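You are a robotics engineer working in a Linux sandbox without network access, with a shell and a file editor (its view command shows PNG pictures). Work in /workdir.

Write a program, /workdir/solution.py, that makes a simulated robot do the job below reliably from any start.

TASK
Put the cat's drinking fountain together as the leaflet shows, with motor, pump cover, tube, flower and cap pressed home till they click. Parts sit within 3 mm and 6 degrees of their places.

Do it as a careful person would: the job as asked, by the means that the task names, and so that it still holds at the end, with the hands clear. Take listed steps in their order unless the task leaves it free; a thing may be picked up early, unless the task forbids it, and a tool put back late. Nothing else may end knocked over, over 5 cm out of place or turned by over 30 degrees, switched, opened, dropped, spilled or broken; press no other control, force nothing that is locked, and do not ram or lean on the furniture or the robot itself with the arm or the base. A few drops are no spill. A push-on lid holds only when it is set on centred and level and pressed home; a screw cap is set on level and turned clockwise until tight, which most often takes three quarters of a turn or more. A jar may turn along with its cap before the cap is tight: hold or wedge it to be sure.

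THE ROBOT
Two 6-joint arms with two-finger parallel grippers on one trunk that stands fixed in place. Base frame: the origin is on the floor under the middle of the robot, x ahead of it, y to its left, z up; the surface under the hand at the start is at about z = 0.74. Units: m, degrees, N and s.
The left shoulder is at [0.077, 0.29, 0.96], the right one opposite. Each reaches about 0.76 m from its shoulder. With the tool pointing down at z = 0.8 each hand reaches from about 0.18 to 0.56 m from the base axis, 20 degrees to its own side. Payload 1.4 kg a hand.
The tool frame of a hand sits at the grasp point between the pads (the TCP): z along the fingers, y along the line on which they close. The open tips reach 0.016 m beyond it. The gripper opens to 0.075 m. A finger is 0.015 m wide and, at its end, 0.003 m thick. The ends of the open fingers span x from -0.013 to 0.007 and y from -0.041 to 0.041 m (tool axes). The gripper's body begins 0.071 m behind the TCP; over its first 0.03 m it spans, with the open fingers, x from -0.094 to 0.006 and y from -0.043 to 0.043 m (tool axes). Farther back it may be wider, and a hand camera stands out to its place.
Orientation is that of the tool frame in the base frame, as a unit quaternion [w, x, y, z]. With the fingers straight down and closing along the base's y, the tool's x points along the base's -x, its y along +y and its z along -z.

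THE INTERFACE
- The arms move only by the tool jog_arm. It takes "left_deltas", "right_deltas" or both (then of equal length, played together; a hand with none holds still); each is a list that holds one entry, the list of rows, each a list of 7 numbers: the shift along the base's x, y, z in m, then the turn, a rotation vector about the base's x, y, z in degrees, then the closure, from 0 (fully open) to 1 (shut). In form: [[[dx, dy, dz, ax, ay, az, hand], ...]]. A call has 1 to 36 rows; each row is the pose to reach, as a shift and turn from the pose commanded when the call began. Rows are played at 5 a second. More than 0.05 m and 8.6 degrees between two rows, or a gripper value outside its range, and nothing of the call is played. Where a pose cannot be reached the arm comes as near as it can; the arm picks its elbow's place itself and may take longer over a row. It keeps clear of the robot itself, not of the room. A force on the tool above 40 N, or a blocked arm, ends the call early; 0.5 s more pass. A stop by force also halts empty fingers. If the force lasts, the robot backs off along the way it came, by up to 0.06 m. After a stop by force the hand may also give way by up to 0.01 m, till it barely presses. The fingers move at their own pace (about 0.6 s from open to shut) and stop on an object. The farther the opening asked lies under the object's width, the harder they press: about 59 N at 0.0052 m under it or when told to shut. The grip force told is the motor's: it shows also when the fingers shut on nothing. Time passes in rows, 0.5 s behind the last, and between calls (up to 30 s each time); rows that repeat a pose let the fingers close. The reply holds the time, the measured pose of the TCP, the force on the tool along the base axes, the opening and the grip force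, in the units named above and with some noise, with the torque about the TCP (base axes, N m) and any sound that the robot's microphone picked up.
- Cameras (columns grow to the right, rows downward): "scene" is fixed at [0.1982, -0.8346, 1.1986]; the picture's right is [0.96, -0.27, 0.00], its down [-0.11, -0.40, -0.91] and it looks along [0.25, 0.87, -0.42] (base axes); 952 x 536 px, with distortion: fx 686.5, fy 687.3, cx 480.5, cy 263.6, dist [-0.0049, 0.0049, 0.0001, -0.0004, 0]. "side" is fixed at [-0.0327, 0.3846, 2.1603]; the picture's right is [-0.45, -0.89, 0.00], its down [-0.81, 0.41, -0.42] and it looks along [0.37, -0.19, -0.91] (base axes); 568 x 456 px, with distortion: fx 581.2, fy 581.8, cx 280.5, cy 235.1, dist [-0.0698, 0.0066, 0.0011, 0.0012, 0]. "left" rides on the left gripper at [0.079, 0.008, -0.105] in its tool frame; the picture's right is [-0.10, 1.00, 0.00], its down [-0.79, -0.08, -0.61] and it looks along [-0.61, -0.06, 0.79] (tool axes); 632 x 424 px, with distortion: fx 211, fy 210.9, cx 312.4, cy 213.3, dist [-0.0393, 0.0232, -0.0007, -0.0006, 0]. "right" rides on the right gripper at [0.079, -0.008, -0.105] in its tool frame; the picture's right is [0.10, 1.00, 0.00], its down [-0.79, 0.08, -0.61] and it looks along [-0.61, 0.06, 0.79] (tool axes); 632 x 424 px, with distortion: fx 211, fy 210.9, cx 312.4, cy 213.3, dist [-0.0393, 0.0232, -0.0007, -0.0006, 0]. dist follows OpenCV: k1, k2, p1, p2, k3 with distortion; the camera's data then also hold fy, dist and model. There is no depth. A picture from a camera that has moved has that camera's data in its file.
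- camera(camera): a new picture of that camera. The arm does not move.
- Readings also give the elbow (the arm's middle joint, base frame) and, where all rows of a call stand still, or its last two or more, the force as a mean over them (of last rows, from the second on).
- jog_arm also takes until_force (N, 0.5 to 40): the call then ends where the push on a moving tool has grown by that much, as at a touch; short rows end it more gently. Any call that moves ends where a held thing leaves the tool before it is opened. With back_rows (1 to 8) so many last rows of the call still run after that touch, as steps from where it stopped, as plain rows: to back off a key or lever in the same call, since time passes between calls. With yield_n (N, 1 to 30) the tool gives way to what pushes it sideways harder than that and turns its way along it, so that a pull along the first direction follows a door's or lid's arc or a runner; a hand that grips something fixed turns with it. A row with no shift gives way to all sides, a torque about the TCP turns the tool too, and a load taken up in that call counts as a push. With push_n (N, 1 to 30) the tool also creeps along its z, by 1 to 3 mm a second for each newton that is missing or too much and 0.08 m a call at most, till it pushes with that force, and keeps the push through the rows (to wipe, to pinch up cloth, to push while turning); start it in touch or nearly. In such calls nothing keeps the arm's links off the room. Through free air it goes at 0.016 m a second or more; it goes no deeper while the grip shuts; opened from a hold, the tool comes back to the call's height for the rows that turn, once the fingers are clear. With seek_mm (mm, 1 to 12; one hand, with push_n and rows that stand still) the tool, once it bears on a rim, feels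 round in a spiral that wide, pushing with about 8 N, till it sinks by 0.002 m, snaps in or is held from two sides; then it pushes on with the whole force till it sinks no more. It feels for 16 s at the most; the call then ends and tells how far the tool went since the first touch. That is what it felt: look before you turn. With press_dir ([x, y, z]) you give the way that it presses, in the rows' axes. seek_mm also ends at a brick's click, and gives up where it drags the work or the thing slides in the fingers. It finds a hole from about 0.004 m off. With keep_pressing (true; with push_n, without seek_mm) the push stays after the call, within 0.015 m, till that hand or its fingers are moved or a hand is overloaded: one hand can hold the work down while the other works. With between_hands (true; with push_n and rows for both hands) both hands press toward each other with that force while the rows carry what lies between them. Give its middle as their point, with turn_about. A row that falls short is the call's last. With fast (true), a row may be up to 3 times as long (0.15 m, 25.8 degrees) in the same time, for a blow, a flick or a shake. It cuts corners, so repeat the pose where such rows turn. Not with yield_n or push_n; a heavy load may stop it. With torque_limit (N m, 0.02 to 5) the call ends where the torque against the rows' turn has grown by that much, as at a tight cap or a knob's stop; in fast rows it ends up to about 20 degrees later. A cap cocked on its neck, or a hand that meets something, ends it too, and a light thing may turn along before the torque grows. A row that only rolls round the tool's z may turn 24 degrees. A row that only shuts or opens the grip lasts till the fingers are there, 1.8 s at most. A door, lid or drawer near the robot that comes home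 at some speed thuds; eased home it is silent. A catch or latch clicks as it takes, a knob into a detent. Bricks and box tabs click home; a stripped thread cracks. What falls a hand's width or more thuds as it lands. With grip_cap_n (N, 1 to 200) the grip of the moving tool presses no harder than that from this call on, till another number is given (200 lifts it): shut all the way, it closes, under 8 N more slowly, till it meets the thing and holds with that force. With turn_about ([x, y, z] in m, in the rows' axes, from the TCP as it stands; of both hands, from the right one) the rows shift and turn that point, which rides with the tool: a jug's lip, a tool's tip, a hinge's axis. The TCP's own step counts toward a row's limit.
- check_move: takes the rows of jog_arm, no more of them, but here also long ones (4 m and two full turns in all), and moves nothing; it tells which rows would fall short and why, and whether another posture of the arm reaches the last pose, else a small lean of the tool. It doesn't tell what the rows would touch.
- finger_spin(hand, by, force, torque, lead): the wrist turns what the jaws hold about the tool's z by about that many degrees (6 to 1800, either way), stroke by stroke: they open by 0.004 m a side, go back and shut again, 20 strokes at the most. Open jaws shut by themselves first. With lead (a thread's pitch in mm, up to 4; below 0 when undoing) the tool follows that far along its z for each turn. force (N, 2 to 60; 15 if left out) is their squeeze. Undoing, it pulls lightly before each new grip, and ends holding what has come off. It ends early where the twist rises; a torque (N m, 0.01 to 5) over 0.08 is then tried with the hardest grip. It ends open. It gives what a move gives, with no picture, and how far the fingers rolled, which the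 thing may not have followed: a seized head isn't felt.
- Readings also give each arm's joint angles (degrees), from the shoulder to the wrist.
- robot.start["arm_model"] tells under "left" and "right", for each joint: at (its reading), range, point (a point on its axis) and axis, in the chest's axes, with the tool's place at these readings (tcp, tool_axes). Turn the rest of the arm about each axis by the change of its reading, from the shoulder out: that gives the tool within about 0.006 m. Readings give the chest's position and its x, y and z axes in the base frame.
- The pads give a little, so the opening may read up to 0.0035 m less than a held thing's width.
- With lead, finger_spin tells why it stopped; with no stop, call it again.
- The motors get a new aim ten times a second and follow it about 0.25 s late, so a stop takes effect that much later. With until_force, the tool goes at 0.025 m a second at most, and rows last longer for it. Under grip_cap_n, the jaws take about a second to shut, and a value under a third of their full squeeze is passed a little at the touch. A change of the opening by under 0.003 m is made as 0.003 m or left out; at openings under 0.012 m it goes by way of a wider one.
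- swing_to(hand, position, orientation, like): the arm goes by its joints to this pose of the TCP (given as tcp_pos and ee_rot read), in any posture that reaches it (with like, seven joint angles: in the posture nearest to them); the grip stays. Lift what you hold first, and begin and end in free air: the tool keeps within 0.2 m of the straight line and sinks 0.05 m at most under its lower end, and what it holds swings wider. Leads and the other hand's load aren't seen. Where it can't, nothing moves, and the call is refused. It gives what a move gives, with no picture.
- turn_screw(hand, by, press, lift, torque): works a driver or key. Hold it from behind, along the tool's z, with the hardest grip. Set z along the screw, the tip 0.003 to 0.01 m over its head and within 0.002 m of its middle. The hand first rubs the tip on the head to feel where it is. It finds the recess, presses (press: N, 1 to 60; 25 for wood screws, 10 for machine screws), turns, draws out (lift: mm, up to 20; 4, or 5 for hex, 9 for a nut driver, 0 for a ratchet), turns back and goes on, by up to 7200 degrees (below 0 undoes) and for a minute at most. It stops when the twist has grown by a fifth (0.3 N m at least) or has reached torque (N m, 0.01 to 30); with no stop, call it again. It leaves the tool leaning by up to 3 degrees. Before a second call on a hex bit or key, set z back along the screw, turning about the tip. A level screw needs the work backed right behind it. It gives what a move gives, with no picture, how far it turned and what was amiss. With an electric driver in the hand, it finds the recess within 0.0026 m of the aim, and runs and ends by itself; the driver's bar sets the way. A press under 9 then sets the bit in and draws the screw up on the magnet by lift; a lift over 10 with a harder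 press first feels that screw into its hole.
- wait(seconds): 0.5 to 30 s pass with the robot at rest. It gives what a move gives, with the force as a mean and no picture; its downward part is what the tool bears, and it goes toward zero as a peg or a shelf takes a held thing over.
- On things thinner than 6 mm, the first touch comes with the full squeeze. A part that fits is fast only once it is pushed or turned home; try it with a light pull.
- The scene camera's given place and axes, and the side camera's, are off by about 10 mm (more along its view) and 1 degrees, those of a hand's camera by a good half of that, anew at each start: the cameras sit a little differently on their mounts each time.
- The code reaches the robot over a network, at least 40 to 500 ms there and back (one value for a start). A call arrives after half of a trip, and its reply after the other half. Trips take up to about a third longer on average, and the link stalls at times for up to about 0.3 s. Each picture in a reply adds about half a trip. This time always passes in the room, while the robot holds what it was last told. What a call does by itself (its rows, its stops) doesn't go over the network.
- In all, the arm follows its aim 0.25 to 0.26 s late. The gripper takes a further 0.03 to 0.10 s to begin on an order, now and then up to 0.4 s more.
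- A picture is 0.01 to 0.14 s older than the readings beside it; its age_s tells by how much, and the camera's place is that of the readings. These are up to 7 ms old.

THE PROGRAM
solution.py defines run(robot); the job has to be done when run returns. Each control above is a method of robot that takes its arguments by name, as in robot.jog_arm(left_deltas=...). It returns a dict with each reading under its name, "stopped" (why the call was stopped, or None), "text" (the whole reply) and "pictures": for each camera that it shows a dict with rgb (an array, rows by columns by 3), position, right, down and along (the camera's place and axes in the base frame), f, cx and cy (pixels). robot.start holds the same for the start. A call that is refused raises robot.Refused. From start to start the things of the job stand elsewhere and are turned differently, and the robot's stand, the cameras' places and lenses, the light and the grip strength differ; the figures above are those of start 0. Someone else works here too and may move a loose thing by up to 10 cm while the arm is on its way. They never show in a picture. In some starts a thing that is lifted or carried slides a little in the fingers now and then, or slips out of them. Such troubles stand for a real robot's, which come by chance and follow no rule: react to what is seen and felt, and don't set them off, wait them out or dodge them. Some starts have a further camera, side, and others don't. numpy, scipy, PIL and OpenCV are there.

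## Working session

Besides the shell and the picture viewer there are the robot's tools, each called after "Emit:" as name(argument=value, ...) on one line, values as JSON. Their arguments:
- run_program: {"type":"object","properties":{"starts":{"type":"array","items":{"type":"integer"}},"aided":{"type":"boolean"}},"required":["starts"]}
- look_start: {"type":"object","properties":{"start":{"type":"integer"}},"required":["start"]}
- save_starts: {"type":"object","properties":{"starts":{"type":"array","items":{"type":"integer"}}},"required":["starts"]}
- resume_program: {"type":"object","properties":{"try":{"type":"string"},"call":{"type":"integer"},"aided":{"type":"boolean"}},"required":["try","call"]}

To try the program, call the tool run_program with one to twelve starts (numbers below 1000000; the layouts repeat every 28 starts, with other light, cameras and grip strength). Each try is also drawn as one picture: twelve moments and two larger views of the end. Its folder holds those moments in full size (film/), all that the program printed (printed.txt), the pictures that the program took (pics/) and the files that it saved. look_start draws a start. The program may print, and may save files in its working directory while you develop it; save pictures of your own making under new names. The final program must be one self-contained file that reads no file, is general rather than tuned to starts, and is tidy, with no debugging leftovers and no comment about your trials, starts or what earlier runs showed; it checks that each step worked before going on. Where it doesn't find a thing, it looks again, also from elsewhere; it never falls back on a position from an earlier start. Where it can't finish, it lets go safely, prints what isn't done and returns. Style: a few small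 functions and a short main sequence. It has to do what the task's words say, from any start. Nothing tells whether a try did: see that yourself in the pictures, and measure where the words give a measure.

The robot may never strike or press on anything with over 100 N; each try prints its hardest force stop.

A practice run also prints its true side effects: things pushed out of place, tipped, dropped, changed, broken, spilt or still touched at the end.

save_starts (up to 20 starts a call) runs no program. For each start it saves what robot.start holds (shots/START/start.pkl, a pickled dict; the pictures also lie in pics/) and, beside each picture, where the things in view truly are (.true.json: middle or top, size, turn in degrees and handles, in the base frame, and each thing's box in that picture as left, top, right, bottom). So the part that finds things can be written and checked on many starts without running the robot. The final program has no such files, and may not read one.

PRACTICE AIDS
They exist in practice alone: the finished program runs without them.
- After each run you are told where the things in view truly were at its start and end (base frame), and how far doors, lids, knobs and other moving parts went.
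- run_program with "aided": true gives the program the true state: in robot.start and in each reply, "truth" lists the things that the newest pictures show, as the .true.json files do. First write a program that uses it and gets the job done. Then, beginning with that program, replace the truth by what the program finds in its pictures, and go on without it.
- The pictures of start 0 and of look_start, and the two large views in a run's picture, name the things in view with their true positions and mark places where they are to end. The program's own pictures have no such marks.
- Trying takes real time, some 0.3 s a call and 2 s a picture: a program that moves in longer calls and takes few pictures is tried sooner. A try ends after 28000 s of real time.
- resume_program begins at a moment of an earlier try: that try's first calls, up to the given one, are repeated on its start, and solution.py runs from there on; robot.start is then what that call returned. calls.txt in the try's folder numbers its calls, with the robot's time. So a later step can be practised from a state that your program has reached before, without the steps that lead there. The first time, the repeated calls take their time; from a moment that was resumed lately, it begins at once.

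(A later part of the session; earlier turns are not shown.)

```bash
cd /workdir/src; cat b_parts.py d_find.py
```

```text
# ---------------------------------------------------------------- the parts

# How a picture changes from inside an edge to outside it (brightness and two hues), on a rim's near and far side.
EITHER, DARKER, LIGHTER, WARMER = (0, 0, 0), (-1, 0, 0), (1, 0, 0), (-.2, 1, 1)
FOOT, TOP, RIDGE, HOLLOW = (EITHER, EITHER), (DARKER, EITHER), (DARKER, DARKER), (LIGHTER, LIGHTER)
# A solid is a ring or a square frame; a rim is an edge that shows in pictures, or a ring of so many dots.
Solid = namedtuple('Solid', 'colour inner outer low high x y square', defaults=(0, 0, False))
Rim = namedtuple('Rim', 'radius height sides x y shape dots', defaults=(0, 0, 'round', 0))


@dataclass(frozen=True, eq=False)
class Kind:
    name: str
    solids: list
    rims: list
    width: float = 0        # across the place where it is gripped
    grip: float = 0         # how far over its foot the fingertips stay
    mouth: float = 0        # height of its foot over the table when it meets its seat
    home: float = 0         # the same when it is home
    proud: float = 4.5      # how far over that it may seem to be once it has gone in
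    drop: float = 0         # how far over that it is let go, where the fingers have no room
    seats: tuple = ((0, 0),)
    faces: tuple = ()       # if it clicks home: the heights at which fingertips can press on it, with their opening
    turns: tuple = (0,)     # turns about the upright that colour alone does not tell apart
    tilts: tuple = (0,)     # how it rests on the table: as it is laid out, then as it may after a fall
    under: float = 0        # how far over the table the fingertips stay when it is upside down
    underside: tuple = ()   # rims that show only after a fall
    mark: tuple = ()        # the height of the end that has a dark ring, that ring's radius and a plain one's

    @property
    def radius(self):
        return max(solid.outer for solid in self.solids)

    @property
    def height(self):
        return max(solid.high for solid in self.solids)

    @property
    def depth(self):
        return self.mouth - self.home

    @property
    def steady(self):
        """By how many degrees it may lean and still be sure to settle on its foot."""
        return .4 * angle_of(max(solid.outer for solid in self.solids if solid.low == 0), self.height / 2)

    @property
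    def tumbles(self):
        """Whether it may come to rest another way up than it is laid out and fitted."""
        return self.tilts[0] == 0 and len(self.tilts) > 1

    @property
    def square(self):
        return self.solids[0].square

    @property
    def clicks(self):
        return bool(self.faces)


CORNERS = ((38, 38), (-38, 38), (-38, -38), (38, -38))
BASIN = Kind(
    'basin',
    [Solid('teal', 75.8, 79.5, 0, 69.5, square=True), Solid('teal', 0, 79.5, 0, 8, square=True),
     Solid('teal', 20.6, 24.5, 7, 14.3), Solid('teal', 14.9, 17.9, 7, 16.3, 50), Solid('teal', 0, 2.9, 7, 48, -50)],
    [Rim(79.5, 1.9, FOOT, shape='square'), Rim(77.42, 68.51, (LIGHTER, WARMER), shape='bead'),
     Rim(21.42, 12.76, HOLLOW), Rim(24.4, 14.62, RIDGE), Rim(24.43, 7.99, HOLLOW), Rim(19.96, 8.51, RIDGE),
     Rim(14.7, 16.7, HOLLOW, 50), Rim(17.91, 16.66, RIDGE, 50), Rim(17.21, 7.44, HOLLOW, 50),
     Rim(14.55, 8.11, RIDGE, 50), Rim(2.38, 49.41, RIDGE, -50)],
    width=4, grip=50, turns=(0, 90, 180, 270))
MOTOR = Kind(
    'motor', [Solid('black', 6.9, 19.78, 0, 24), Solid('black', 6.9, 16.5, 23, 30)],
    [Rim(19.53, .38, HOLLOW), Rim(19.83, 23.53, (EITHER, LIGHTER)), Rim(16.4, 28.96, (DARKER, LIGHTER)),
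     Rim(6.83, 29.16, HOLLOW)],
    width=40, grip=12, mouth=14.5, home=8, faces=((29.5, 20),), tilts=(0, 90, 124, 180), under=12, mark=(30, 4, 12))
ROTOR = Kind(
    'rotor', [Solid('pale', 0, 11.34, 16.5, 29), Solid('black', 0, 6.04, 0, 17)],
    [Rim(6.02, .23, HOLLOW), Rim(11.48, 18.04, RIDGE), Rim(11.5, 28.74, RIDGE, shape='blades')],
    width=23, grip=20, mouth=38, home=20.5, turns=(0, 15, 30), tilts=(0, 74, 180), under=4)
COVER = Kind(
    'pump cover', [Solid('grey', 0, 19.87, 0, 22), Solid('grey', 3.2, 5.85, 21, 34)],
    [Rim(19.88, -.06, FOOT), Rim(19.8, 21.37, TOP), Rim(5.88, 22.05, HOLLOW), Rim(5.85, 32.96, TOP),
     Rim(3.15, 34.11, HOLLOW)],
    width=40, grip=8, mouth=49.5, home=32, faces=((22, 22),), tilts=(0, 90, 141), under=18,
    underside=(Rim(16.9, 0, FOOT),))
SLEEVE = Kind(
    'sleeve', [Solid('blue', 20.6, 27.92, 0, 32)],
    [Rim(28.01, .31, FOOT), Rim(27.82, 31.69, TOP), Rim(20.59, 31.92, HOLLOW)],
    width=56, grip=17, mouth=54, home=14.8, tilts=(0, 90), underside=(Rim(20.6, 0, FOOT),))
TUBE = Kind(
    'tube', [Solid('pale', 6.3, 9.01, 2, 76), Solid('white', 6.3, 14, 0, 3)],
    [Rim(13.93, .7, RIDGE), Rim(14.07, 2.87, RIDGE), Rim(8.88, 75.14, TOP), Rim(6.06, 76.16, HOLLOW),
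     Rim(7.2, 0, FOOT)],
    width=18, grip=50, mouth=66, home=54, faces=((3, 22.5), (76, 10)), tilts=(94, 0))
CARTRIDGE = Kind(
    'cartridge', [Solid('beige', 0, 13.95, 0, 42)],
    [Rim(13.94, 1.09, FOOT), Rim(13.67, 41.09, TOP)],
    width=28, grip=32, mouth=16.3, home=8, proud=5.5, seats=((50, 0),), tilts=(0, 90, 180), under=15,
    mark=(42, 7.5, 11.5))
FLOAT = Kind(
    'float', [Solid('red', 3.6, 12.77, 0, 18)],
    [Rim(12.77, .02, FOOT), Rim(12.78, 17.52, TOP), Rim(3.5, 17.83, HOLLOW)],
    width=26, grip=8, mouth=48, home=8, drop=25, seats=((-50, 0),), tilts=(0, 90), underside=(Rim(3.5, 0, FOOT),))
HOLDER = Kind(
    'filter holder',
    [Solid('pale', 70.5, 75.4, 0, 18, square=True), Solid('white', 75, 80, 10.5, 13, square=True),
     Solid('white', 0, 75, 0, 3, square=True), Solid('white', 10, 14, 2, 26.6)]
    + [Solid('white', 21.6, 24.5, 2, 7, x, y) for x, y in CORNERS],
    [Rim(80.21, 13.2, FOOT, shape='square'), Rim(75.54, 18.34, RIDGE, shape='square'),
     Rim(70.6, 18.35, HOLLOW, shape='square'), Rim(9.9, 26.56, HOLLOW), Rim(13.93, 26.19, TOP),
     Rim(13.67, 2.47, HOLLOW)]
    + [rim._replace(x=x, y=y) for x, y in CORNERS
       for rim in (Rim(21.61, 7.43, HOLLOW), Rim(24.64, 7.37, RIDGE), Rim(14.99, 2.64, HOLLOW, dots=8))],
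    width=28, grip=10, mouth=130, home=59)
FILTER = Kind(
    'filter', [Solid('white', 0, 17.8, 0, 16.7), Solid('green', 0, 20.6, 0, 16.6)],
    [Rim(20.55, .73, FOOT), Rim(20.52, 16.56, TOP), Rim(17.8, 16.46, RIDGE)],
    width=42, grip=7, mouth=66.5, home=62, seats=CORNERS, tilts=(0, 90, 180), under=4, mark=(16.6, 19.3, 10))
DISH = Kind(
    'dish',
    [Solid('grey', 78, 80, 0, 21, square=True), Solid('grey', 0, 80, 0, 17.7, square=True),
     Solid('grey', 10, 13.97, 17, 35)],
    [Rim(79.86, 20.43, FOOT, shape='square'), Rim(79.84, .01, FOOT, shape='square'), Rim(10.02, 35.22, HOLLOW),
     Rim(13.94, 34.58, TOP), Rim(50.14, 17.35, HOLLOW, dots=16), Rim(62.17, 17.33, HOLLOW, dots=24)],
    width=28, grip=21, mouth=116, home=72.7, proud=1.7)
FLOWER = Kind(
    'flower', [Solid('white', 0, 26.5, 15, 18.6), Solid('white', 0, 13.24, 0, 16), Solid('white', 0, 5.35, 18, 26.7)],
    [Rim(27.98, 18.29, FOOT, shape='petals'), Rim(5.51, 26.4, TOP), Rim(5.42, 18.85, HOLLOW)],
    width=11, grip=20, mouth=130, home=117.6, proud=6.3, faces=((18.6, 17),), turns=(0, 15, 30), tilts=(0, 47, 180),
    under=13, underside=(Rim(13.24, 0, FOOT), Rim(9.2, 0, FOOT), Rim(27.98, 15, FOOT, shape='petals')))
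CAP = Kind(
    'cap', [Solid('yellow', 0, 10.75, 0, 15.5)],
    [Rim(10.71, .19, FOOT), Rim(10.68, 15.37, TOP)],
    width=22, grip=4.5, mouth=144, home=136, faces=((15.5, 4),), tilts=(0, 90, 180), under=4,
    underside=(Rim(5.5, 0, FOOT),), mark=(0, 3, 8.3))
STEPS = [MOTOR, ROTOR, COVER, SLEEVE, TUBE, CARTRIDGE, FLOAT, HOLDER] + [FILTER] * 4 + [DISH, FLOWER, CAP]


@dataclass(eq=False)
class Thing:
    kind: Kind
    pose: np.ndarray        # of the middle of its foot, z along its axis
    failed: tuple = ()      # the arms and the tool's orientations with which it could not be taken
    doubtful: bool = False  # whether it may lie another way up than it is taken to
    misses: int = 0         # how many pictures in a row should have shown it and did not

    @property
    def middle(self):
        return apply(self.pose, np.array([0, 0, self.kind.height / 2]))

    @property
    def tilt(self):
        return min(self.kind.tilts, key=lambda tilt: abs(np.cos(np.radians(tilt)) - self.pose[2, 2]))

    @property
    def lying(self):
        return 0 < self.tilt < 180

    @property
    def upturned(self):
        return self.tilt > 120

    def edges(self, eye):
        """Its edges, in its own frame, for an eye there: points, directions along and outward, sides."""
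        rims = self.kind.rims
        if self.tilt > 0:
            rims = [rim for rim in rims if rim.shape != 'blades'] + [*self.kind.underside]
        pieces = [rim_points(rim, eye) for rim in rims] + [flank_points(solid, eye) for solid in self.kind.solids]
        points, along, outward, sides = map(np.concatenate, zip(*pieces))
        return points, along, outward, sides * (self.pose[2, 2] > .6)


def spread(solid, flat):
    """How far points (x, y) lie from a solid's axis, in its own sense: round or square."""
    x, y = flat[..., 0] - solid.x, flat[..., 1] - solid.y
    return np.maximum(abs(x), abs(y)) if solid.square else np.hypot(x, y)


def outside(solid, points):
    """How far points (in the thing's frame) lie outside a solid, taken without its hole."""
    return np.maximum(spread(solid, points) - solid.outer, abs(points[..., 2] - (solid.low + solid.high) / 2)
                      - (solid.high - solid.low) / 2)


def resting(kind, tilt=0):
    """The pose of a part that rests on the table with its middle over the origin."""
    pose = turn('y', tilt) @ shift(z=-kind.height / 2)
    corners = np.array([(solid.outer, 0, z) for solid in kind.solids for z in (solid.low, solid.high)])
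    return raised(pose, TABLE - apply(pose, corners)[:, 2].min())


def hits(solid, points, eye, slack):
    """Which lines of sight from the points to the eye pass through the solid, shrunk by slack."""
    way = eye - points
    way = np.where(abs(way) < 1e-6, 1e-6, way)
    reach = solid.outer - slack
    a = ([solid.x - reach, solid.y - reach, solid.low + slack] - points) / way
    b = ([solid.x + reach, solid.y + reach, solid.high - slack] - points) / way
    first, last = np.maximum(np.minimum(a, b).max(1), 0), np.minimum(np.maximum(a, b).min(1), 1)
    nearest = (([solid.x, solid.y] - points[:, :2]) * way[:, :2]).sum(1) / (way[:, :2] ** 2).sum(1)
    at_first, at_last, at_nearest = (spread(solid, points + way * t[:, None])
                                     for t in (first, last, np.clip(nearest, first, last)))
    inside_hole = np.maximum(at_first, at_last) < solid.inner + slack if solid.inner else False
    return (last > first) & (solid.square | (at_nearest < reach)) & ~np.asarray(inside_hole)


def rim_points(rim, eye):
    """Points along a rim with their outward directions."""
    radius, spacing = rim.radius, 2.5
    if rim.shape in ('square', 'bead'):
        along = np.arange(10 - radius, radius - 9, spacing)
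        outward, sides = np.tile([1.0, 0, 0], (len(along), 1)), 4
        points = np.c_[np.full(len(along), radius), along, 0 * along]
    elif rim.shape == 'petals':
        arc = np.radians(np.arange(-40, 41, 16))
        outward, sides = np.c_[np.cos(arc), np.sin(arc), 0 * arc], 8
        points = 10 * outward + [radius - 10, 0, 0]
    elif rim.shape == 'blades':
        along, face = np.tile([5.5, 7, 8.5, 10], 2), np.repeat([1.0, -1], 4)
        outward, sides = np.c_[0 * face, face, 0 * face], 8
        points = np.c_[along, .7 * face, 0 * face]
    elif rim.dots:
        arc = np.radians(np.arange(0, 360 * (norm(eye) < (400 if rim.dots > 8 else 260)), 60))
        outward, sides = np.c_[np.cos(arc), np.sin(arc), 0 * arc], rim.dots
        points = (2 if rim.dots > 8 else 1.4) * outward + [radius, 0, 0]
    else:
        outward, sides = np.array([[1.0, 0, 0]]), max(12, int(2 * np.pi * radius / spacing))
        points = radius * outward
    turns = turn('z', (np.arange(sides) + (rim.shape == 'petals') / 2) * 360 / sides)
    points = apply(turns, points).reshape(-1, 3) + [rim.x, rim.y, rim.height]
    outward = apply(turns, outward).reshape(-1, 3)
    along = np.cross([0, 0, 1], outward)
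    if rim.shape == 'bead':
        upward = unit(np.cross(along, eye - points))
        points = points + 1.8 * upward * np.sign(upward[:, 2:])
    near = (outward * (eye - points)).sum(1, keepdims=True) > 0
    return points, along, outward, np.where(near, *rim.sides)


def flank_points(solid, eye):
    """Points along the two lines where a round solid's wall turns away from the eye."""
    toward = eye[:2] - [solid.x, solid.y]
    heights = np.arange(solid.low + 2.5, solid.high - 1, 1.8)
    if solid.square or norm(toward) < 1.2 * solid.outer or len(heights) < 4:
        heights = heights[:0]
    spread_by = np.arccos(min(1, solid.outer / (norm(toward) + 1e-9)))
    arc = np.repeat(np.arctan2(toward[1], toward[0]) + np.array([spread_by, -spread_by]), len(heights))
    outward = np.c_[np.cos(arc), np.sin(arc), 0 * arc]
    points = solid.outer * outward + np.c_[solid.x + 0 * arc, solid.y + 0 * arc, np.tile(heights, 2)]
    return points, 0 * points + [0, 0, 1], outward, 0 * points


def hidden(points, eye, things, owner=None):
    """Which points the things hide from the eye."""
    behind = np.zeros(len(points), bool)
    rays = unit(points - eye)
    for thing in things:
        near = norm(np.cross(rays, thing.middle - eye), axis=1) < 1.5 * thing.kind.radius + thing.kind.height / 2
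        if near.any():
            frame, slack = inv(thing.pose), .6 if thing is owner else -.5
            for solid in thing.kind.solids:
                behind[near] |= hits(solid, apply(frame, points[near]), apply(frame, eye), slack)
    return behind



# ---------------------------------------------------------------- finding parts by colour

# Warmth, tint and brightness (logarithms, against the table's wood): from, to.
COLOURS = {
    'wood': ((-.1, .09), (-.035, .035), (-.8, .4)),
    'teal': ((-.7, -.36), (-.18, -.02), (-.9, .5)),
    'blue': ((-1.1, -.46), (.07, .3), (-1.3, .2)),
    'red': ((-.02, .6), (.2, .8), (-1.6, 0)),
    'yellow': ((.1, .8), (-.7, -.18), (-.6, .7)),
    'green': ((-.4, .03), (-.7, -.09), (-1.1, .3)),
    'beige': ((-.23, -.12), (-.03, .02), (-.1, .6)),
    'white': ((-.42, -.22), (0, .09), (.05, 1)),
    'grey': ((-.44, -.27), (.02, .1), (-.42, .22)),
    'pale': ((-.42, -.2), (0, .09), (-.5, 1)),
    'black': ((-.46, -.15), (-.01, .11), (-1.8, -.45))}
CELL = 4.0
GRID = np.stack(np.meshgrid(np.arange(120, 930, CELL), np.arange(-780, 780, CELL), [TABLE], indexing='ij'), -1)[:, :, 0]

Sighting = namedtuple('Sighting', 'thing view quality')


def shades(view):
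    """The picture in warmth, tint and brightness against the table's wood."""
    red, green, blue = np.log(cv2.GaussianBlur(view.rgb, (0, 0), .7) + 8).transpose(2, 0, 1)
    image = np.dstack([(red - blue) / 2, (red + blue) / 2 - green, green])
    points = GRID[::3, 45:-45:3].reshape(-1, 3)
    values = sample(image, view.project(points)[None])[0]
    wood = view.shows(points) & (values[:, 0] > .26) & (values[:, 2] > 3.9)
    return image - np.median(values[wood], 0) if wood.any() else image


def likeness(image, colour):
    excess = [np.maximum(low - channel, channel - high) / soft
              for channel, (low, high), soft in zip(cv2.split(image), COLOURS[colour], (.05, .03, .2))]
    return np.clip(1 - np.maximum.reduce(excess), 0, 1)


def plan_view(view, image, level):
    """The image laid out over the grid at a level, and where it is seen well."""
    points = (GRID + [0, 0, level - TABLE]).astype(np.float32)
    near = norm(points - view.eye, axis=-1) < 580
    pixels = np.zeros(near.shape + (2,), np.float32)
    pixels[near] = view.project(points[near])
    return sample(image, pixels), sample(view.clear, pixels, cv2.INTER_NEAREST)


def bare_wood(view, image):
    values, seen = plan_view(view, image, TABLE)
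    return likeness(values, 'wood') * seen


def stencils(kind, pose, level):
    """Averaging masks for a level cut through a resting part: its face, a band round that, the table round it."""
    count = int((1.42 * kind.radius + kind.height / 2 + 12) / CELL)
    steps = CELL * np.arange(-count, count + 1)
    points = apply(inv(pose), np.stack(np.meshgrid(steps, steps, [level], indexing='ij'), -1)[:, :, 0])
    face = kind.solids[0]
    away = outside(face, points)
    hole = (spread(face, points) < face.inner) & (pose[2, 2] > .9) & (not face.square)
    masks = (away < 0) & ~hole, (away >= 0) & (away < 4), (away > 4) & (away < 12)
    return [np.float32(mask / mask.sum()) for mask in masks]


def peaks(score, least):
    return np.argwhere((score > least) & (score == cv2.dilate(score, np.ones((9, 9)))))


def candidates(view, image, wood, kind):
    """Poses where the picture has a patch of the part's colour, shape and size on the wood, best first."""
    face, rest, lying = kind.solids[0], resting(kind, kind.tilts[0]), kind is TUBE
    level = Thing(kind, rest).middle[2] if lying else TABLE + face.high - (6 if kind is ROTOR else 1.5)
    values, seen = plan_view(view, image, level)
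    colour, green = (likeness(values, name) * seen for name in (face.colour, 'green'))
    if kind is BASIN:
        colour *= likeness(plan_view(view, image, TABLE + 2)[0], face.colour)
    poses = turn('z', np.arange(0, 180, 12) if lying else np.arange(0, 90, 7.5) if kind.square else [0]) @ rest
    masks = [stencils(kind, pose, level) for pose in poses]
    scores = np.array([cv2.filter2D(colour, -1, inside - around, borderType=cv2.BORDER_CONSTANT)
                       for inside, _, around in masks])
    best, found = scores.max(0), []
    for i, j in peaks(best, .25):
        k = scores[:, i, j].argmax()
        _, band, around = masks[k]
        score = best[i, j] * min(1, (cv2.getRectSubPix(wood, around.shape, (float(j), float(i))) * around).sum() / .4)
        if kind is FILTER:
            score *= min(1, (cv2.getRectSubPix(green, band.shape, (float(j), float(i))) * band).sum() / .25)
        if score > .25:
            found.append((shift(*GRID[i, j, :2]) @ poses[k], score))
    return sorted(found, key=lambda entry: -entry[1])[:1 + len(kind.seats)]


def on_table(thing, doubt, lift=.2, tilt=.1, spin=4):
    """A thing's freedom where it rests on the table."""
    return Body([thing], shift(*thing.middle), (doubt, doubt, lift, tilt, tilt, spin))


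def sightings(view, kinds):
    """All places where the picture may show these parts as they are laid out, each fitted and rated."""
    image, found = shades(view), []
    wood = bare_wood(view, image)
    for kind in dict.fromkeys(kinds):
        for pose, score in candidates(view, image, wood, kind):
            middle, lying = Thing(kind, pose).middle, kind is TUBE
            for angle in (0, 180) if lying else kind.turns:
                thing = Thing(kind, shift(*middle) @ turn('z', angle) @ shift(*-middle) @ pose)
                for _ in range(2 * kind.square):
                    fit(view, [on_table(thing, 8, 1.4, 1, 8)], [thing])
                match = fit(view, [on_table(thing, 6 if lying else 3, 5, 2, 8)], [thing], search=False)[thing]
                if match.count > 15:
                    found.append(Sighting(thing, view, score * match.share ** 2))
    return found


def apart(thing, others):
    """Whether a thing can be where it is taken to be, with the others in their places."""
    def room(one):
        return one.kind.radius * (.4 if one.lying and one.kind.tumbles else .9)

    return all(norm((thing.middle - other.middle)[:2]) > room(thing) + room(other) for other in others)


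def patch_level(kind, tilt):
    """The level at which a resting part shows most of its colour."""
    return TABLE + 1.6 * (Thing(kind, resting(kind, tilt)).middle[2] - TABLE)


def patches(view, image, wood, kind, known):
    """Points where the picture has a patch of a small part's colour on the wood that is no known thing, best first."""
    level, solid = patch_level(kind, 0), max(kind.solids, key=lambda solid: solid.outer * (solid.high - solid.low))
    points, (values, seen) = GRID + [0, 0, level - TABLE], plan_view(view, image, level)
    colour = np.float32(likeness(values, solid.colour) * seen)
    colour[colour > 0] *= ~hidden(at_level(view.eye, points[colour > 0], TABLE), view.eye, known)
    colour = cv2.morphologyEx(colour, cv2.MORPH_CLOSE, np.ones((2 * int(solid.outer / CELL) - 1,) * 2))
    box = (2 * int((kind.radius + kind.height / 2) / CELL) + 1,) * 2
    score = cv2.GaussianBlur(colour, (0, 0), solid.outer / CELL / 2) - cv2.blur(colour, box)
    score *= np.minimum(cv2.blur(np.float32(wood), box) / .4, 1)
    return sorted(((points[i, j], score[i, j] / .3) for i, j in peaks(score, .1)), key=lambda entry: -entry[1])


def wrong_end(view, thing):
    """How plainly (0 to 1) the end that faces the camera is the other one, by its mark."""
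    if not thing.kind.mark:
        return 0
    marked, *radii = thing.kind.mark
    eye, half = apply(inv(thing.pose), view.eye), thing.kind.height / 2
    end = 2 * half * (eye[2] > half)
    rings = apply(thing.pose @ turn('z', np.arange(0, 360, 7.5)), lattice(radii, [0], [end]))
    dark, plain = sample(view.rgb[..., 0] + 3, view.project(rings)).T
    has_mark = np.quantile(dark, .2) < .78 * np.median(plain)
    return np.clip((abs(eye[2] - half) - half) / norm(eye) / .3, 0, 1) * (has_mark != (abs(end - marked) < 1))


def guesses(view, kinds, known, area):
    """The likeliest ways in which these parts may lie in an area after a fall, apart from the known things."""
    image, found = shades(view), []
    wood = bare_wood(view, image)
    for kind in dict.fromkeys(kind for kind in kinds if not kind.square):
        in_area = [entry for entry in patches(view, image, wood, kind, known) if area[cells_of(entry[0])]]
        for point, score in in_area[:3]:
            options = []
            for tilt in kind.tilts:
                spot = at_level(view.eye, point, patch_level(kind, tilt))[:2]
                for heading in range(0, 360, 15) if 0 < tilt < 180 else kind.turns:
                    thing = Thing(kind, shift(*spot) @ turn('z', heading) @ resting(kind, tilt))
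                    fit(view, [on_table(thing, 5, 1, 1, 8)], [thing])
                    count, share = fit(view, [on_table(thing, 2, 3, 2, 8)], [thing], search=False)[thing]
                    quality = min(score, 1) * share ** 2 * (count / 100) ** .25 * (1 - .6 * wrong_end(view, thing))
                    options.append(Sighting(thing, view, quality * (count > 15)))
            found += sorted(options, key=lambda option: option.quality)[-10:]
    return found
```

```bash
cd /workdir/dev; cat q evs.sh pic.py; ./q 044_start143 283 460 170
```

```text
#!/bin/bash
# q RUN from to : compact trace
./p $1 $2 $3 400 | sed 's/ jog / /;s/relerr /e/;s/ tilt / t/;s/ foot / f/;s/ lag / L/;s/ look / @/;s/ corr / /;s/ held / h/' | cut -c1-${4:-125}
#!/bin/bash
# evs.sh NNN : the events of a batch
for d in /workdir/runs/$1_*; do echo "== $(basename $d)"; grep "TROUBLE\|ASTRAY\|examined\|stopped in\|DRAG\|Traceback" $d/trace.txt | sed -E 's/lag \[[^]]*\] //; s/\(the readings.*//; s/; the commanded.*//; s/stopped in row [0-9]+ \((left|right) hand\)://; s/ +/ /g' | grep -v "arm was stopped" | cut -c1-170; done
# pic.py RUN call call ... : the pictures of these calls, side by side
import sys,numpy as np,cv2,wrap
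want=list(map(int,sys.argv[2:]));ims=[]
for n,(name,kw,o) in enumerate(wrap.read('/workdir/runs/%s/log.pkl'%sys.argv[1])):
    if n in want and name=='camera':
        im=np.ascontiguousarray(o['pictures'][kw['camera']]['rgb'][...,::-1]);cv2.putText(im,str(n),(5,20),0,.7,(0,255,255),2);ims.append(im)
    if n>max(want):break
ims+=[0*ims[0]]*(len(ims)%2)
cv2.imwrite('/workdir/v/a.png',np.vstack([np.hstack(ims[i:i+2]) for i in range(0,len(ims),2)]))
#283 @l [-0.3 -0.1 -1. 0.2 0.1 -0.] h0.95 e[0.3 -1.4 -0.5] f15.1/13 t0.4/1 
#283 PUT_DOWN left [596. 452. 740.]
#284 l travel [591.6 449.6 824.5] L[2.2 0.5 2.1] F -1.6 w 27.0 e[-0.3 -1.5 -6.5] f57.1/50 t0.3/0
#285 @l [-0.1 -0.4 0.5 0.1 0.1 -0.] h0.18 e[-0.2 -1.2 -0.8] f51.4/50 t0.4/0 
#286 l steer [592. 449.5 799.8] L[-0.3 1.4 -1.3] F -0.6 w 27.0 e[0.2 -2.2 -0.7] f26.3/26 t0.2/0
#287 @l [-0.1 -0.4 0.5 0.1 0.1 -0.] h0.95 e[0.3 -1.8 -1.2] f26.8/26 t0.2/0 
#288 l steer [591.7 452.1 779.] L[-0.4 0.3 -0.7] F -0.3 w 27.0 e[0.6 -2.8 -0.9] f5.5/4 t0.1/0
#289 @l [0.1 -0.2 -0.5 0. 0. -0.] h0.96 e[0.5 -2.6 -0.3] f4.9/4 t0.1/0 
#289 SINK left 0.0 3
#290 l sink [591.5 451.8 775.8] L[-0.1 0.4 -0.5] F -0.5 w 27.0 e[0.8 -2.5 -0.6] f2.2/1 t0.1/0
#291 l sink [591.9 451.8 774.2] L[-0.5 0.4 -1.4] F 0.9 w 27.0 e[0.4 -2.6 -0.] f0.6/0 t0.1/0
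#292 l sink [592. 452.7 773.5] L[-0.6 -0.5 -3.2] F 3.7 w 27.0 e[1.2 -2.5 -0.4] f-0.0/0 t0.3/0
#292 RELEASE left 44
#293 l set_fingers [594.1 452.4 772.2] L[-2.7 -0.2 -1.9] F 0.7 w 44.1 e[-0.9 -2.2 0.9] f-1.3/0 t0.3/0
#294 l release [594. 452.6 799.] L[-2.6 -0.4 -0.] F -1.0 w 44.1 
#295 @l [-0.2 0.4 -0.8 -0.3 0.2 0.] 
#295 DRAG left tube[665.6 228.2 751.6] [-0.5 0.8 0.]
#296 l travel [657.7 229.8 829.4] L[-2.6 -1.1 0.3] F -0.3 w 44.1 
#297 l set_fingers [658.4 229.6 831.9] L[-0.7 0.2 -2.4] F -0.2 w 0.0 
#298 @l [-0.4 2.8 0.9 -0.2 -0. 0.] 
#299 l steer [657.9 227.2 811.8] L[-0.6 0.9 -1.9] F 0.5 w 0.0 
#300 @l [-0. 0.3 0.5 -0.1 -0.1 0.] 
#301 l steer [656.6 227.7 788.] L[0.6 0.8 -2.6] F 0.7 w 0.0 
#302 l steer [658.6 227.1 786.4] L[-0.2 1.3 -1.7] F 0.8 w 0.0 
#303 @l [-0.1 -0. 0. -0.1 -0. 0.] hold 99/67
#303 SINK left 22.621734733279368 7
#304 l sink [658.3 227.4 782.2] L[0. 0.9 -2.5] F 0.4 w 0.0 
#305 l sink [658.1 228.4 778.8] L[0.2 0. -2.] F 0.2 w 0.0 
#306 l sink [658.6 227.8 777.2] L[-0.3 0.5 -2.9] F 0.9 w 0.0 
#307 l sink [658.4 227.1 774.8] L[-0.1 1.2 -3.] F 1.1 w 0.0 
#308 l sink [659.9 227.3 774.5] L[-1.6 1. -5.] F 1.2 w 0.0 
#309 l sink [662.1 227.7 773.6] L[-3.9 0.6 -6.6] F 3.1 w 0.0 
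#310 l sink [664.2 228.2 772.9] L[-6. 0.1 -8.3] F 3.8 w 0.0 
#311 l drag [653.9 243.5 774.3] L[-9.6 5.6 -9.7] F 1.6 w 0.0 
#311 SINK left 22.621734733279368 7
#312 l sink [653.9 243.2 773.5] L[-9.5 5.9 -11.3] F 2.9 w 0.0 
#313 l sink [654.8 243.7 773.3] L[-10.5 5.4 -13.5] F 4.4 w 0.0 
#314 l sink [655.9 244.1 772.5] L[-11.6 5. -15.2] F 5.7 w 0.0 
#315 l drag [645.5 260.7 774.3] L[-15. 9.2 -16.9] F 3.7 w 0.0 
#315 SINK left 22.621734733279368 7
#316 l sink [645.7 261. 773.6] L[-15.2 8.9 -18.7] F 5.4 w 0.0 
#317 l sink [647.1 261.1 772.9] L[-16.6 8.8 -20.4] F 6.8 w 0.0 
#318 l sink [649.5 261.6 771.6] L[-19. 8.3 -21.5] F 6.1 w 0.0 
#319 l drag [621.6 289.6 756.1] L[-4.5 1.5 -6.6] F 2.0 w 0.0 
#319 SINK left 22.621734733279368 7
#320 l drag [606.9 308.5 754.1] L[-3.5 3.5 -4.7] F 0.5 w 0.0 
#321 l drag [607.7 307.2 755.7] L[-0.7 1.3 -1.8] F -0.2 w 0.0 
#322 l drag [606.9 306.9 824.7] L[0.1 1.6 -0.7] F -0.9 w 0.0 
#323 follow tube [629.7 283.9 751.6] -> [629.7 283.9 751.6] False true off [28.3 24.1 0.4]
#323 @l [0.4 -0.7 -0.6 -0.1 -0. 0.] 
#323 SEARCH 
#323 NEXT_MOVE tube[629.7 283.9 751.6] None
#323 plan left lean -120 r 575 joints [-8. 77. 39. 55. 64. 114.] to [447. 260.8 754.3] False
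#323 PICK left tube[629.7 283.9 751.6] [-9.5 0. 47.2]
#324 l travel [634.1 275.2 812.8] L[0.7 1.9 -2.1] F -0.3 w 0.0 
#325 l set_fingers [634.2 275.7 812.7] L[-0.1 -0.5 0.1] F 0.2 w 43.8 
#326 follow tube [629.7 283.9 751.6] -> [629.7 283.9 751.6] False true off [28.3 24.1 0.4]
#326 @l [1.1 -0.7 3.7 0.3 -0.2 0.2] basi 123/80 hold 19/58
#327 l steer [634.9 276.2 786.8] L[-0.4 -1.2 -1.2] F 0.5 w 43.8 
#328 follow tube [629.7 283.9 751.6] -> [629.7 283.9 751.6] False true off [28.3 24.1 0.4]
#328 @l [0.4 -0.4 -0. 0. -0. 0.1] basi 54/100
#328 LOSE tube [629.7 283.9 751.6] true off [28.3 24.1 0.4]
#328 TROUBLE Trouble the tube is not where it was
#328 SEARCH 
#329 l travel [529.3 286.4 937.9] L[-0.3 -0.9 0.7] F 0.5 w 43.8 
#330 l set_fingers [529.7 286.1 938.4] L[-0.5 0.2 -0.4] F -0.5 w 74.8 
#331 @l [-0.4 1.5 -2.6 0.2 0.1 0.1] basi 245/97
#331 NEXT_MOVE tube[654.7 309.5 751.6] None
#331 no plan
#331 FETCH tube[654.7 309.5 751.6]
#331 CLEAR tube[654.7 309.5 751.6] [-230. -3.7 0.] 46
#331 NEXT_MOVE float[427.3 397.9 749.1] 
#331 plan left lean 10 r 378 joints [-14. 41. 100. 32. 88. -1.] to [428. 620. 740.] False
#331 PICK left float[427.3 397.9 749.1] [-0.5 -1.8 24.8]
#332 l travel [424.8 398.6 810.9] L[0.1 -1. 0.5] F -0.0 w 74.8 
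#333 l set_fingers [424.9 398.2 810.9] L[-0.1 0.4 0.] F -0.0 w 43.2 
#334 @l [-0.3 -0.8 1.1 -0.2 -0. -0.] basi 18/78 tube 26/65
#335 l steer [426.4 396.8 791.7] L[-0.6 0.3 -1.8] F 0.9 w 43.2 
#336 @l [-0.2 0.1 0. -0.1 0. 0.1] basi 11/73
#337 l steer [426. 395.6 765.] L[-0.9 1.1 -1.9] F 0.7 w 43.2 
#338 @l [-0.2 -0.8 0.2 -0. -0. -0.] basi 2/50 hold 233/65
#339 l set_fingers [425.8 395.1 765.1] L[-0.8 0.8 -1.8] F 1.4 w 24.6 
#340 l pick [426.1 395.3 783.3] L[-1.1 0.6 -0.] F -0.9 w 24.6 e[-1.5 3.1 -1.5] f18.3/17 t0.1/0
#341 @l [0.4 -0.2 -0.9 0.1 0. 0.] h1.00 e[-1.9 3. -0.9] f17.7/17 t0.4/0 basi 8/88 hold 246/70
#341 PUT_DOWN left [428. 620. 740.]
#342 l travel [425.8 617.9 821.] L[-0.4 1.3 -1.3] F 0.5 w 24.6 e[-1.7 2.2 -2.5] f56.3/53 t0.2/1
#343 @l [0.3 0.3 -2.1 -0.2 0.1 0.1] h0.98 e[-2. 1.9 -0.3] f54.1/53 t0.8/1 
#344 l steer [426.3 619.6 791.2] L[0.3 -0.9 -1.4] F 0.3 w 24.6 e[-1.1 1.6 -0.6] f26.4/25 t0.1/2
#345 @l [0.1 -0.2 -0.3 -0.2 0.1 -0.] h0.98 e[-1.2 1.9 -0.4] f26.2/25 t0.3/2 
#346 l steer [426.9 618.8 771.6] L[0. -1. -2.1] F 0.6 w 24.6 e[-1.7 2.5 -1.] f6.8/6 t0.4/1
#347 @l [-0.2 0.1 -0.3 -0.1 0.1 -0.] h0.97 e[-1.4 1.3 -0.7] f6.5/6 t0.3/1 
#347 SINK left 0.0 3
#348 l sink [426.6 618.9 767.6] L[0.1 -1. -1.8] F 0.8 w 24.6 e[-1.3 1.3 -0.1] f2.9/2 t0.3/2
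#349 l sink [426.3 618.7 765.2] L[0.4 -0.8 -1.9] F 0.6 w 24.6 e[-1. 1.5 -0.7] f0.5/0 t0.3/1
#350 l sink [426.2 618.7 764.4] L[0.5 -0.8 -3.6] F 5.7 w 24.6 e[-0.9 1.5 0.1] f-0.3/0 t0.3/1
#351 l unload [426.4 618.8 764.9] L[0.3 -0.9 -0.9] F 2.3 w 24.6 e[-1.1 1.4 -0.4] f0.2/0 t0.3/1
#351 RELEASE left 42
#352 l set_fingers [426.3 618.8 764.9] L[0.4 -0.9 -0.9] F 0.7 w 41.5 e[-1. 1.4 -0.4] f0.1/0 t0.2/0
#353 l release [426.6 618. 784.6] L[0.2 -0.1 1.4] F -0.8 w 41.5 
#354 @l [-0.1 -0.1 -0.4 -0.2 0.1 -0.] 
#354 NEXT_MOVE filter holder[596.9 452.9 753.5] 
#354 plan left lean 30 r 553 joints [-17. 61. 63. 29. 80. -17.] to [568. 536. 740.] False
#354 PICK left filter holder[596.9 452.9 753.5] [-1.4 5.3 26.9]
#355 l travel [590.5 452.2 812.3] L[1.1 0.6 0.9] F -0.3 w 41.5 
#356 l set_fingers [589.8 452.6 810.7] L[0.7 -0.4 1.6] F -0.2 w 44.7 
#357 @l [0. -1.4 1.6 0.2 0. 0.] 
#358 l steer [592.9 453.6 794.8] L[-1. -0.8 -1.2] F 0.6 w 44.7 
#359 l steer [590.7 453.2 789.8] L[-0.4 -0.8 1.1] F -0.7 w 44.7 
#360 @l [-0.1 -0.1 -0.3 0.2 0.1 0.] 
#361 l steer [593.6 453.5 769.] L[-2.7 -1.1 -0.8] F 0.7 w 44.7 
#362 l steer [589.9 453. 765.] L[-1.1 -0.9 1.1] F -0.5 w 44.7 
#363 l steer [592.2 453.5 767.7] L[-1.9 -1.2 0.4] F -0.4 w 44.7 
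#364 @l [-0. 0. 0.3 0.2 0. 0.] 
#365 l set_fingers [590.5 453. 767.5] L[-0.3 -0.6 0.8] F -0.2 w 26.7 
#366 l pick [589.5 453.2 785.7] L[0.8 -0.8 2.6] F -2.1 w 26.7 e[-0.6 2.5 -0.3] f17.7/16 t0.9/1
#367 @l [-0.1 -0. -0.8 0.1 0. -0.] h0.89 e[-1.7 2.5 -0.4] f17.9/16 t0.8/1 
#367 PUT_DOWN left [568. 536. 740.]
#368 l travel [563.8 530.2 824.2] L[0.7 0.6 0.4] F -1.0 w 26.7 e[-0.5 0.9 0.1] f57.4/57 t0.5/0
#369 @l [0.3 0. -0.5 -0.2 -0.1 -0.] h0.91 e[-0.8 0.9 0.7] f56.8/57 t0.5/0 
#370 l steer [564.1 531.6 791.9] L[-0.3 0.1 -0.2] F -0.7 w 26.7 e[-1.6 0.6 0.4] f25.0/25 t0.6/1
#371 @l [-0.1 0.1 -0.2 -0.2 -0.1 0.] h0.91 e[-1.5 0.6 0.7] f24.8/25 t0.6/1 
#372 l steer [563.9 532.1 773.] L[-0.5 -0.4 -0.3] F -0.4 w 26.7 e[-0.6 1.1 1.3] f6.2/7 t0.3/0
#373 @l [-0.1 -0.1 0.5 -0. -0. 0.] h0.92 e[-0.6 1.2 0.8] f6.7/7 t0.3/0 
#373 SINK left 0.0 3
#374 l sink [563.5 532.4 770.4] L[-0.1 -0.7 -0.5] F -0.5 w 26.7 e[-1.2 0.9 0.9] f3.6/3 t0.3/0
#375 l sink [563.1 531.9 767.8] L[0.3 -0.2 -0.4] F -0.8 w 26.7 e[-0.8 1.4 0.5] f1.0/1 t0.3/0
#376 l sink [563.3 531.4 766.6] L[0.1 0.2 -1.7] F 0.6 w 26.7 e[-1. 1.8 0.7] f-0.2/0 t0.3/0
#377 l sink [563.7 532.6 765.6] L[-0.4 -1. -3.2] F 3.0 w 26.7 e[-1.4 0.5 1.7] f-1.2/0 t0.4/0
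#377 RELEASE left 44
#378 l set_fingers [564.3 533.1 763.8] L[-1. -1.5 -1.4] F 0.9 w 43.8 e[-2. 1. 2.5] f-3.0/0 t0.3/0
#379 l release [565.9 533.8 791.] L[-2.6 -2.2 0.1] F -0.9 w 43.8 
#380 @l [-0. 0. 0.3 -0.3 -0.1 0.] 
#380 NEXT_MOVE tube[654.2 311. 751.7]
#380 no plan
#380 CLEAR tube[654.2 311. 751.7] [-80. -1.3 0.] 14
#380 DRAG left tube[654.2 311. 751.7] [-1. -0. 0.]
#381 l travel [645.3 310.1 828.9] L[-1.7 -1.4 0.9] F -0.7 w 43.8 
#382 l set_fingers [646. 310.2 829.6] L[-0.7 -0.1 -0.7] F -0.2 w 0.0 
#383 @l [-0.3 2.2 1.3 -0. -0.2 -0.] 
#384 l steer [646.9 311.3 814.6] L[-1.2 -1.1 -2.9] F 1.0 w 0.0 
#385 @l [-0.2 1.1 0.3 -0. -0.1 0.] 
#386 l steer [645.1 309.8 788.2] L[-0.2 -0.4 -3.7] F 0.4 w 0.0 
#387 l steer [647.4 310.1 786.9] L[-1.4 -0.1 -3.1] F 0.7 w 0.0 
#388 l steer [645. 310.9 785.7] L[-0.3 -0.5 -1.4] F -0.7 w 0.0 
#389 l steer [646.4 310.9 788.] L[-0.6 -0.9 -2.1] F -0.3 w 0.0 
#390 @l [0. -0.5 -0.7 0. -0. 0.] 
#390 SINK left 23.493079665621394 7
#391 l sink [646.5 310.5 783.8] L[-0.6 -1. -3.5] F 0.6 w 0.0 
#392 l sink [646.1 310. 780.9] L[-0.2 -0.5 -3.9] F 0.8 w 0.0 
#393 l sink [646.6 309.6 777.2] L[-0.7 -0.1 -2.8] F 0.6 w 0.0 
#394 l sink [646. 309.9 775.6] L[-0.1 -0.4 -3.7] F 0.9 w 0.0 
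#395 l sink [646.6 309.8 773.] L[-0.7 -0.3 -3.5] F 0.7 w 0.0 
#396 l drag [620.6 309.4 769.2] L[0.3 -0.3 0.2] F -1.2 w 0.0 
#396 SINK left 23.493079665621394 7
#397 l drag [595.9 307.4 770.2] L[-0. 1.2 -0.7] F -0.9 w 0.0 
#397 SINK left 23.493079665621394 7
#398 l drag [570.6 308.5 770.7] L[0.4 -0.2 -1.2] F -1.6 w 0.0 
#398 SINK left 23.493079665621394 7
#399 l drag [546.5 308. 770.5] L[-0.6 -0.1 -1.1] F -1.1 w 0.0 
#400 l drag [547. 308.7 771.2] L[-0.5 -0.7 -0.7] F -0.8 w 0.0 
#401 l drag [547. 308.2 841.9] L[-0.5 -0.3 -1.3] F -0.8 w 0.0 
#402 follow tube [584. 309.4 751.7] -> [654.6 310. 751.6] True true off [6.4 -2. -0.6]
#402 @l [0.5 0.2 0.1 0. 0. -0.1] hold 135/68
#402 SEARCH 
#402 NEXT_MOVE tube[654.6 310. 751.6] None
#402 no plan
#402 FETCH tube[654.6 310. 751.6]
#402 CLEAR tube[654.6 310. 751.6] [-230. -3.9 0.] 46
#402 NEXT_MOVE tube[654.6 310. 751.6]
#402 no plan
#402 CLEAR tube[654.6 310. 751.6] [-80. -1.3 0.] 14
#402 DRAG left tube[654.6 310. 751.6] [-1. -0. 0.]
#403 l travel [646.1 310.6 831.6] L[0. -1.1 -3.2] F 0.2 w 0.0 
#404 l set_fingers [646.1 310.6 831.6] L[0. 0. 0.] F 0.2 w 0.0 
#405 @l [-0.5 -0.2 0.3 -0. -0. 0.1] 
#406 l steer [648.4 309.6 812.7] L[-0.3 0.7 -0.4] F 0.6 w 0.0 
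#407 @l [-0.6 0. 0.6 -0. -0.2 0.1] 
#408 l steer [649.8 311.1 787.2] L[-1.9 0.5 -0.2] F 0.9 w 0.0 
#409 l steer [646.5 311.3 784.3] L[-0.2 0.2 2.8] F -0.8 w 0.0 
#410 l steer [648.3 311.5 788.2] L[-0.3 -0.3 2.] F -1.0 w 0.0 
#411 @l [0.1 -0.9 -0.7 -0. -0. -0.] 
#412 l steer [648.3 311.5 788.] L[-0.2 0.4 1.4] F -0.4 w 0.0 
#413 @l [0. -0. 0.1 0. -0. 0.] 
#413 SINK left 24.265475593636438 7
#414 l sink [648.3 311.5 785.2] L[-0.2 0.4 -0.7] F 0.6 w 0.0 
#415 l sink [648.1 311.6 781.1] L[-0. 0.3 -0.2] F 0.8 w 0.0 
#416 l sink [648. 311.5 778.5] L[0.2 0.4 -0.1] F 0.8 w 0.0 
#417 l sink [647.9 311.6 776.3] L[0.2 0.3 -0.4] F 1.1 w 0.0 
#418 l sink [648.8 311.2 774.2] L[-0.7 0.7 -0.8] F 1.7 w 0.0 
#419 l drag [622.5 310.8 771.2] L[0.7 0.7 2.2] F -1.2 w 0.0 
#419 SINK left 24.265475593636438 7
#420 l drag [597.3 309.8 770.9] L[0.8 1.3 2.5] F -1.1 w 0.0 
#420 SINK left 24.265475593636438 7
#421 l drag [572.4 310.6 770.5] L[0.8 0.1 2.8] F -1.2 w 0.0 
#421 SINK left 24.265475593636438 7
#422 l drag [548.3 310.2 770.7] L[-0.2 -0. 2.6] F -1.3 w 0.0 
#423 l drag [548.3 310.1 770.2] L[-0. 0.1 0.5] F 0.1 w 0.0 
#424 l drag [548.6 309.9 838.6] L[-0.3 0.3 2.1] F -1.2 w 0.0 
#425 follow tube [586.3 311.2 751.6] -> [586.3 311.2 751.6] False true off [74.7 -3.2 -0.6]
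#425 @l [0.3 -0. 0.1 0.1 0.1 -0.] hold 131/64
#425 SEARCH 
#425 NEXT_MOVE tube[586.3 311.2 751.6] None
#425 no plan
#425 FETCH tube[586.3 311.2 751.6]
#425 CLEAR tube[586.3 311.2 751.6] [-229.9 -4.9 0.] 46
#425 NEXT_MOVE tube[586.3 311.2 751.6]
#425 no plan
#425 CLEAR tube[586.3 311.2 751.6] [-80. -1.7 0.] 14
#425 DRAG left tube[586.3 311.2 751.6] [-1. -0. 0.]
#426 l travel [580.4 310.9 824.9] L[0.1 0.6 1.6] F 0.2 w 0.0 
#427 l set_fingers [580.5 310.9 824.9] L[-0.1 0. 0.] F 0.4 w 0.0 
#428 follow tube [586.3 311.2 751.6] -> [654.9 307.9 751.6] True true off [6.1 0.1 -0.6]
#428 @l [0.3 0.3 -0. 0. -0. -0.] 
#428 TROUBLE Moved something has been moved
#428 SEARCH 
#428 NEXT_MOVE tube[654.9 307.9 751.6] None
#428 no plan
#428 FETCH tube[654.9 307.9 751.6]
#428 CLEAR tube[654.9 307.9 751.6] [-230. -3. 0.] 46
#428 NEXT_MOVE tube[654.9 307.9 751.6]
#428 no plan
#428 CLEAR tube[654.9 307.9 751.6] [-80. -1.1 0.] 14
#428 DRAG left tube[654.9 307.9 751.6] [-1. -0. 0.]
#429 l travel [647.3 309.1 831.4] L[-0.6 -1.4 -1.6] F 0.3 w 0.0 
#430 l set_fingers [647.3 309.1 831.3] L[0. 0. 0.1] F 0.4 w 0.0 
#431 @l [-0.3 -0.6 0. -0. 0. -0.] 
#432 l steer [647.6 308.9 812.2] L[0.3 0.6 0.2] F 0.4 w 0.0 
#433 @l [-0.2 -0.7 0.3 -0. -0.2 -0.] 
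#434 l steer [647.9 310.4 811.9] L[0.4 1. 0.7] F 0.5 w 0.0 
#435 @l [-0.3 -0.1 -0.3 -0.1 -0.1 0.] 
#436 l steer [647.8 311.2 787.9] L[0.7 0.8 0.3] F 1.1 w 0.0 
#437 @l [0.4 0.1 0.6 -0. -0. -0.] 
#437 SINK left 24.670758615411387 7
#438 l sink [647.6 311.4 783.5] L[1.3 0.7 0.3] F 0.5 w 0.0 
#439 l sink [648.4 311.5 780.7] L[0.6 0.6 0.5] F 0.4 w 0.0 
#440 l sink [648.6 311.3 778.7] L[0.4 0.8 -0.] F 0.6 w 0.0 
#441 l sink [648.7 311.6 775.4] L[0.3 0.5 0.8] F -0.1 w 0.0 
#442 l drag [624.2 311.1 773.8] L[-0.2 0.6 2.4] F -0.8 w 0.0 
#442 SINK left 24.670758615411387 7
#443 l drag [597.8 309.9 774.1] L[1.1 1.5 2.1] F -1.3 w 0.0 
#443 SINK left 24.670758615411387 7
#444 l drag [572.9 309.9 774.1] L[1. 1.1 2.] F -0.9 w 0.0 
#444 SINK left 24.670758615411387 7
#445 l drag [548.2 309.3 774.1] L[0.7 1.4 2.1] F -1.0 w 0.0 
#446 l drag [548.2 308.7 773.7] L[-0. 0.6 0.4] F 0.4 w 0.0 
#447 l drag [547.9 307.5 842.6] L[0.3 1.9 1.5] F -1.2 w 0.0 
#448 follow tube [586.1 309.4 751.6] -> [669.6 307.2 751.6] True true off [4.4 0.8 0.4]
#448 @l [-0. 0.3 0.1 0. 0. -0.] hold 145/61
#448 SEARCH 
#448 NEXT_MOVE tube[669.6 307.2 751.6] None
#448 no plan
#448 FETCH tube[669.6 307.2 751.6]
#448 CLEAR tube[669.6 307.2 751.6] [-230. -2.7 0.] 46
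#448 NEXT_MOVE tube[669.6 307.2 751.6]
#448 no plan
#448 CLEAR tube[669.6 307.2 751.6] [-80. -0.9 0.] 14
#448 DRAG left tube[669.6 307.2 751.6] [-1. -0. 0.]
#449 l travel [662.3 307. 831.3] L[-0.4 2. -0.] F 0.0 w 0.0 
#450 l set_fingers [662.2 307. 831.2] L[0.1 0. 0.1] F 0.3 w 0.0 
#451 @l [-0.4 0.1 -0.6 -0.1 0. 0.1] 
#452 l steer [661.9 309.8 811.6] L[0.1 -0.8 0.9] F 0.2 w 0.0 
#453 @l [-0.1 -0.9 -0.6 -0.1 -0.1 -0.] 
#454 l steer [661.7 310.8 788.4] L[0. -0.9 -0.2] F 0.7 w 0.0 
#455 @l [-0. 0.4 0.2 0. -0.1 -0.] 
#455 SINK left 24.704554746185522 7
#456 l sink [661.4 312. 783.] L[0.3 -1.7 0.4] F 0.2 w 0.0 
#457 l sink [661.3 312.3 781.3] L[0.4 -2. -0.3] F 0.6 w 0.0 
#458 l sink [661.1 311.8 777.8] L[0.6 -1.5 0.7] F 0.8 w 0.0 
#459 l sink [661. 312. 776.] L[0.7 -1.7 -0.] F 0.5 w 0.0 
#460 l drag [635.3 311. 772.9] L[1.3 -1. 3.] F -1.1 w 0.0 
#460 SINK left 24.704554746185522 7
```

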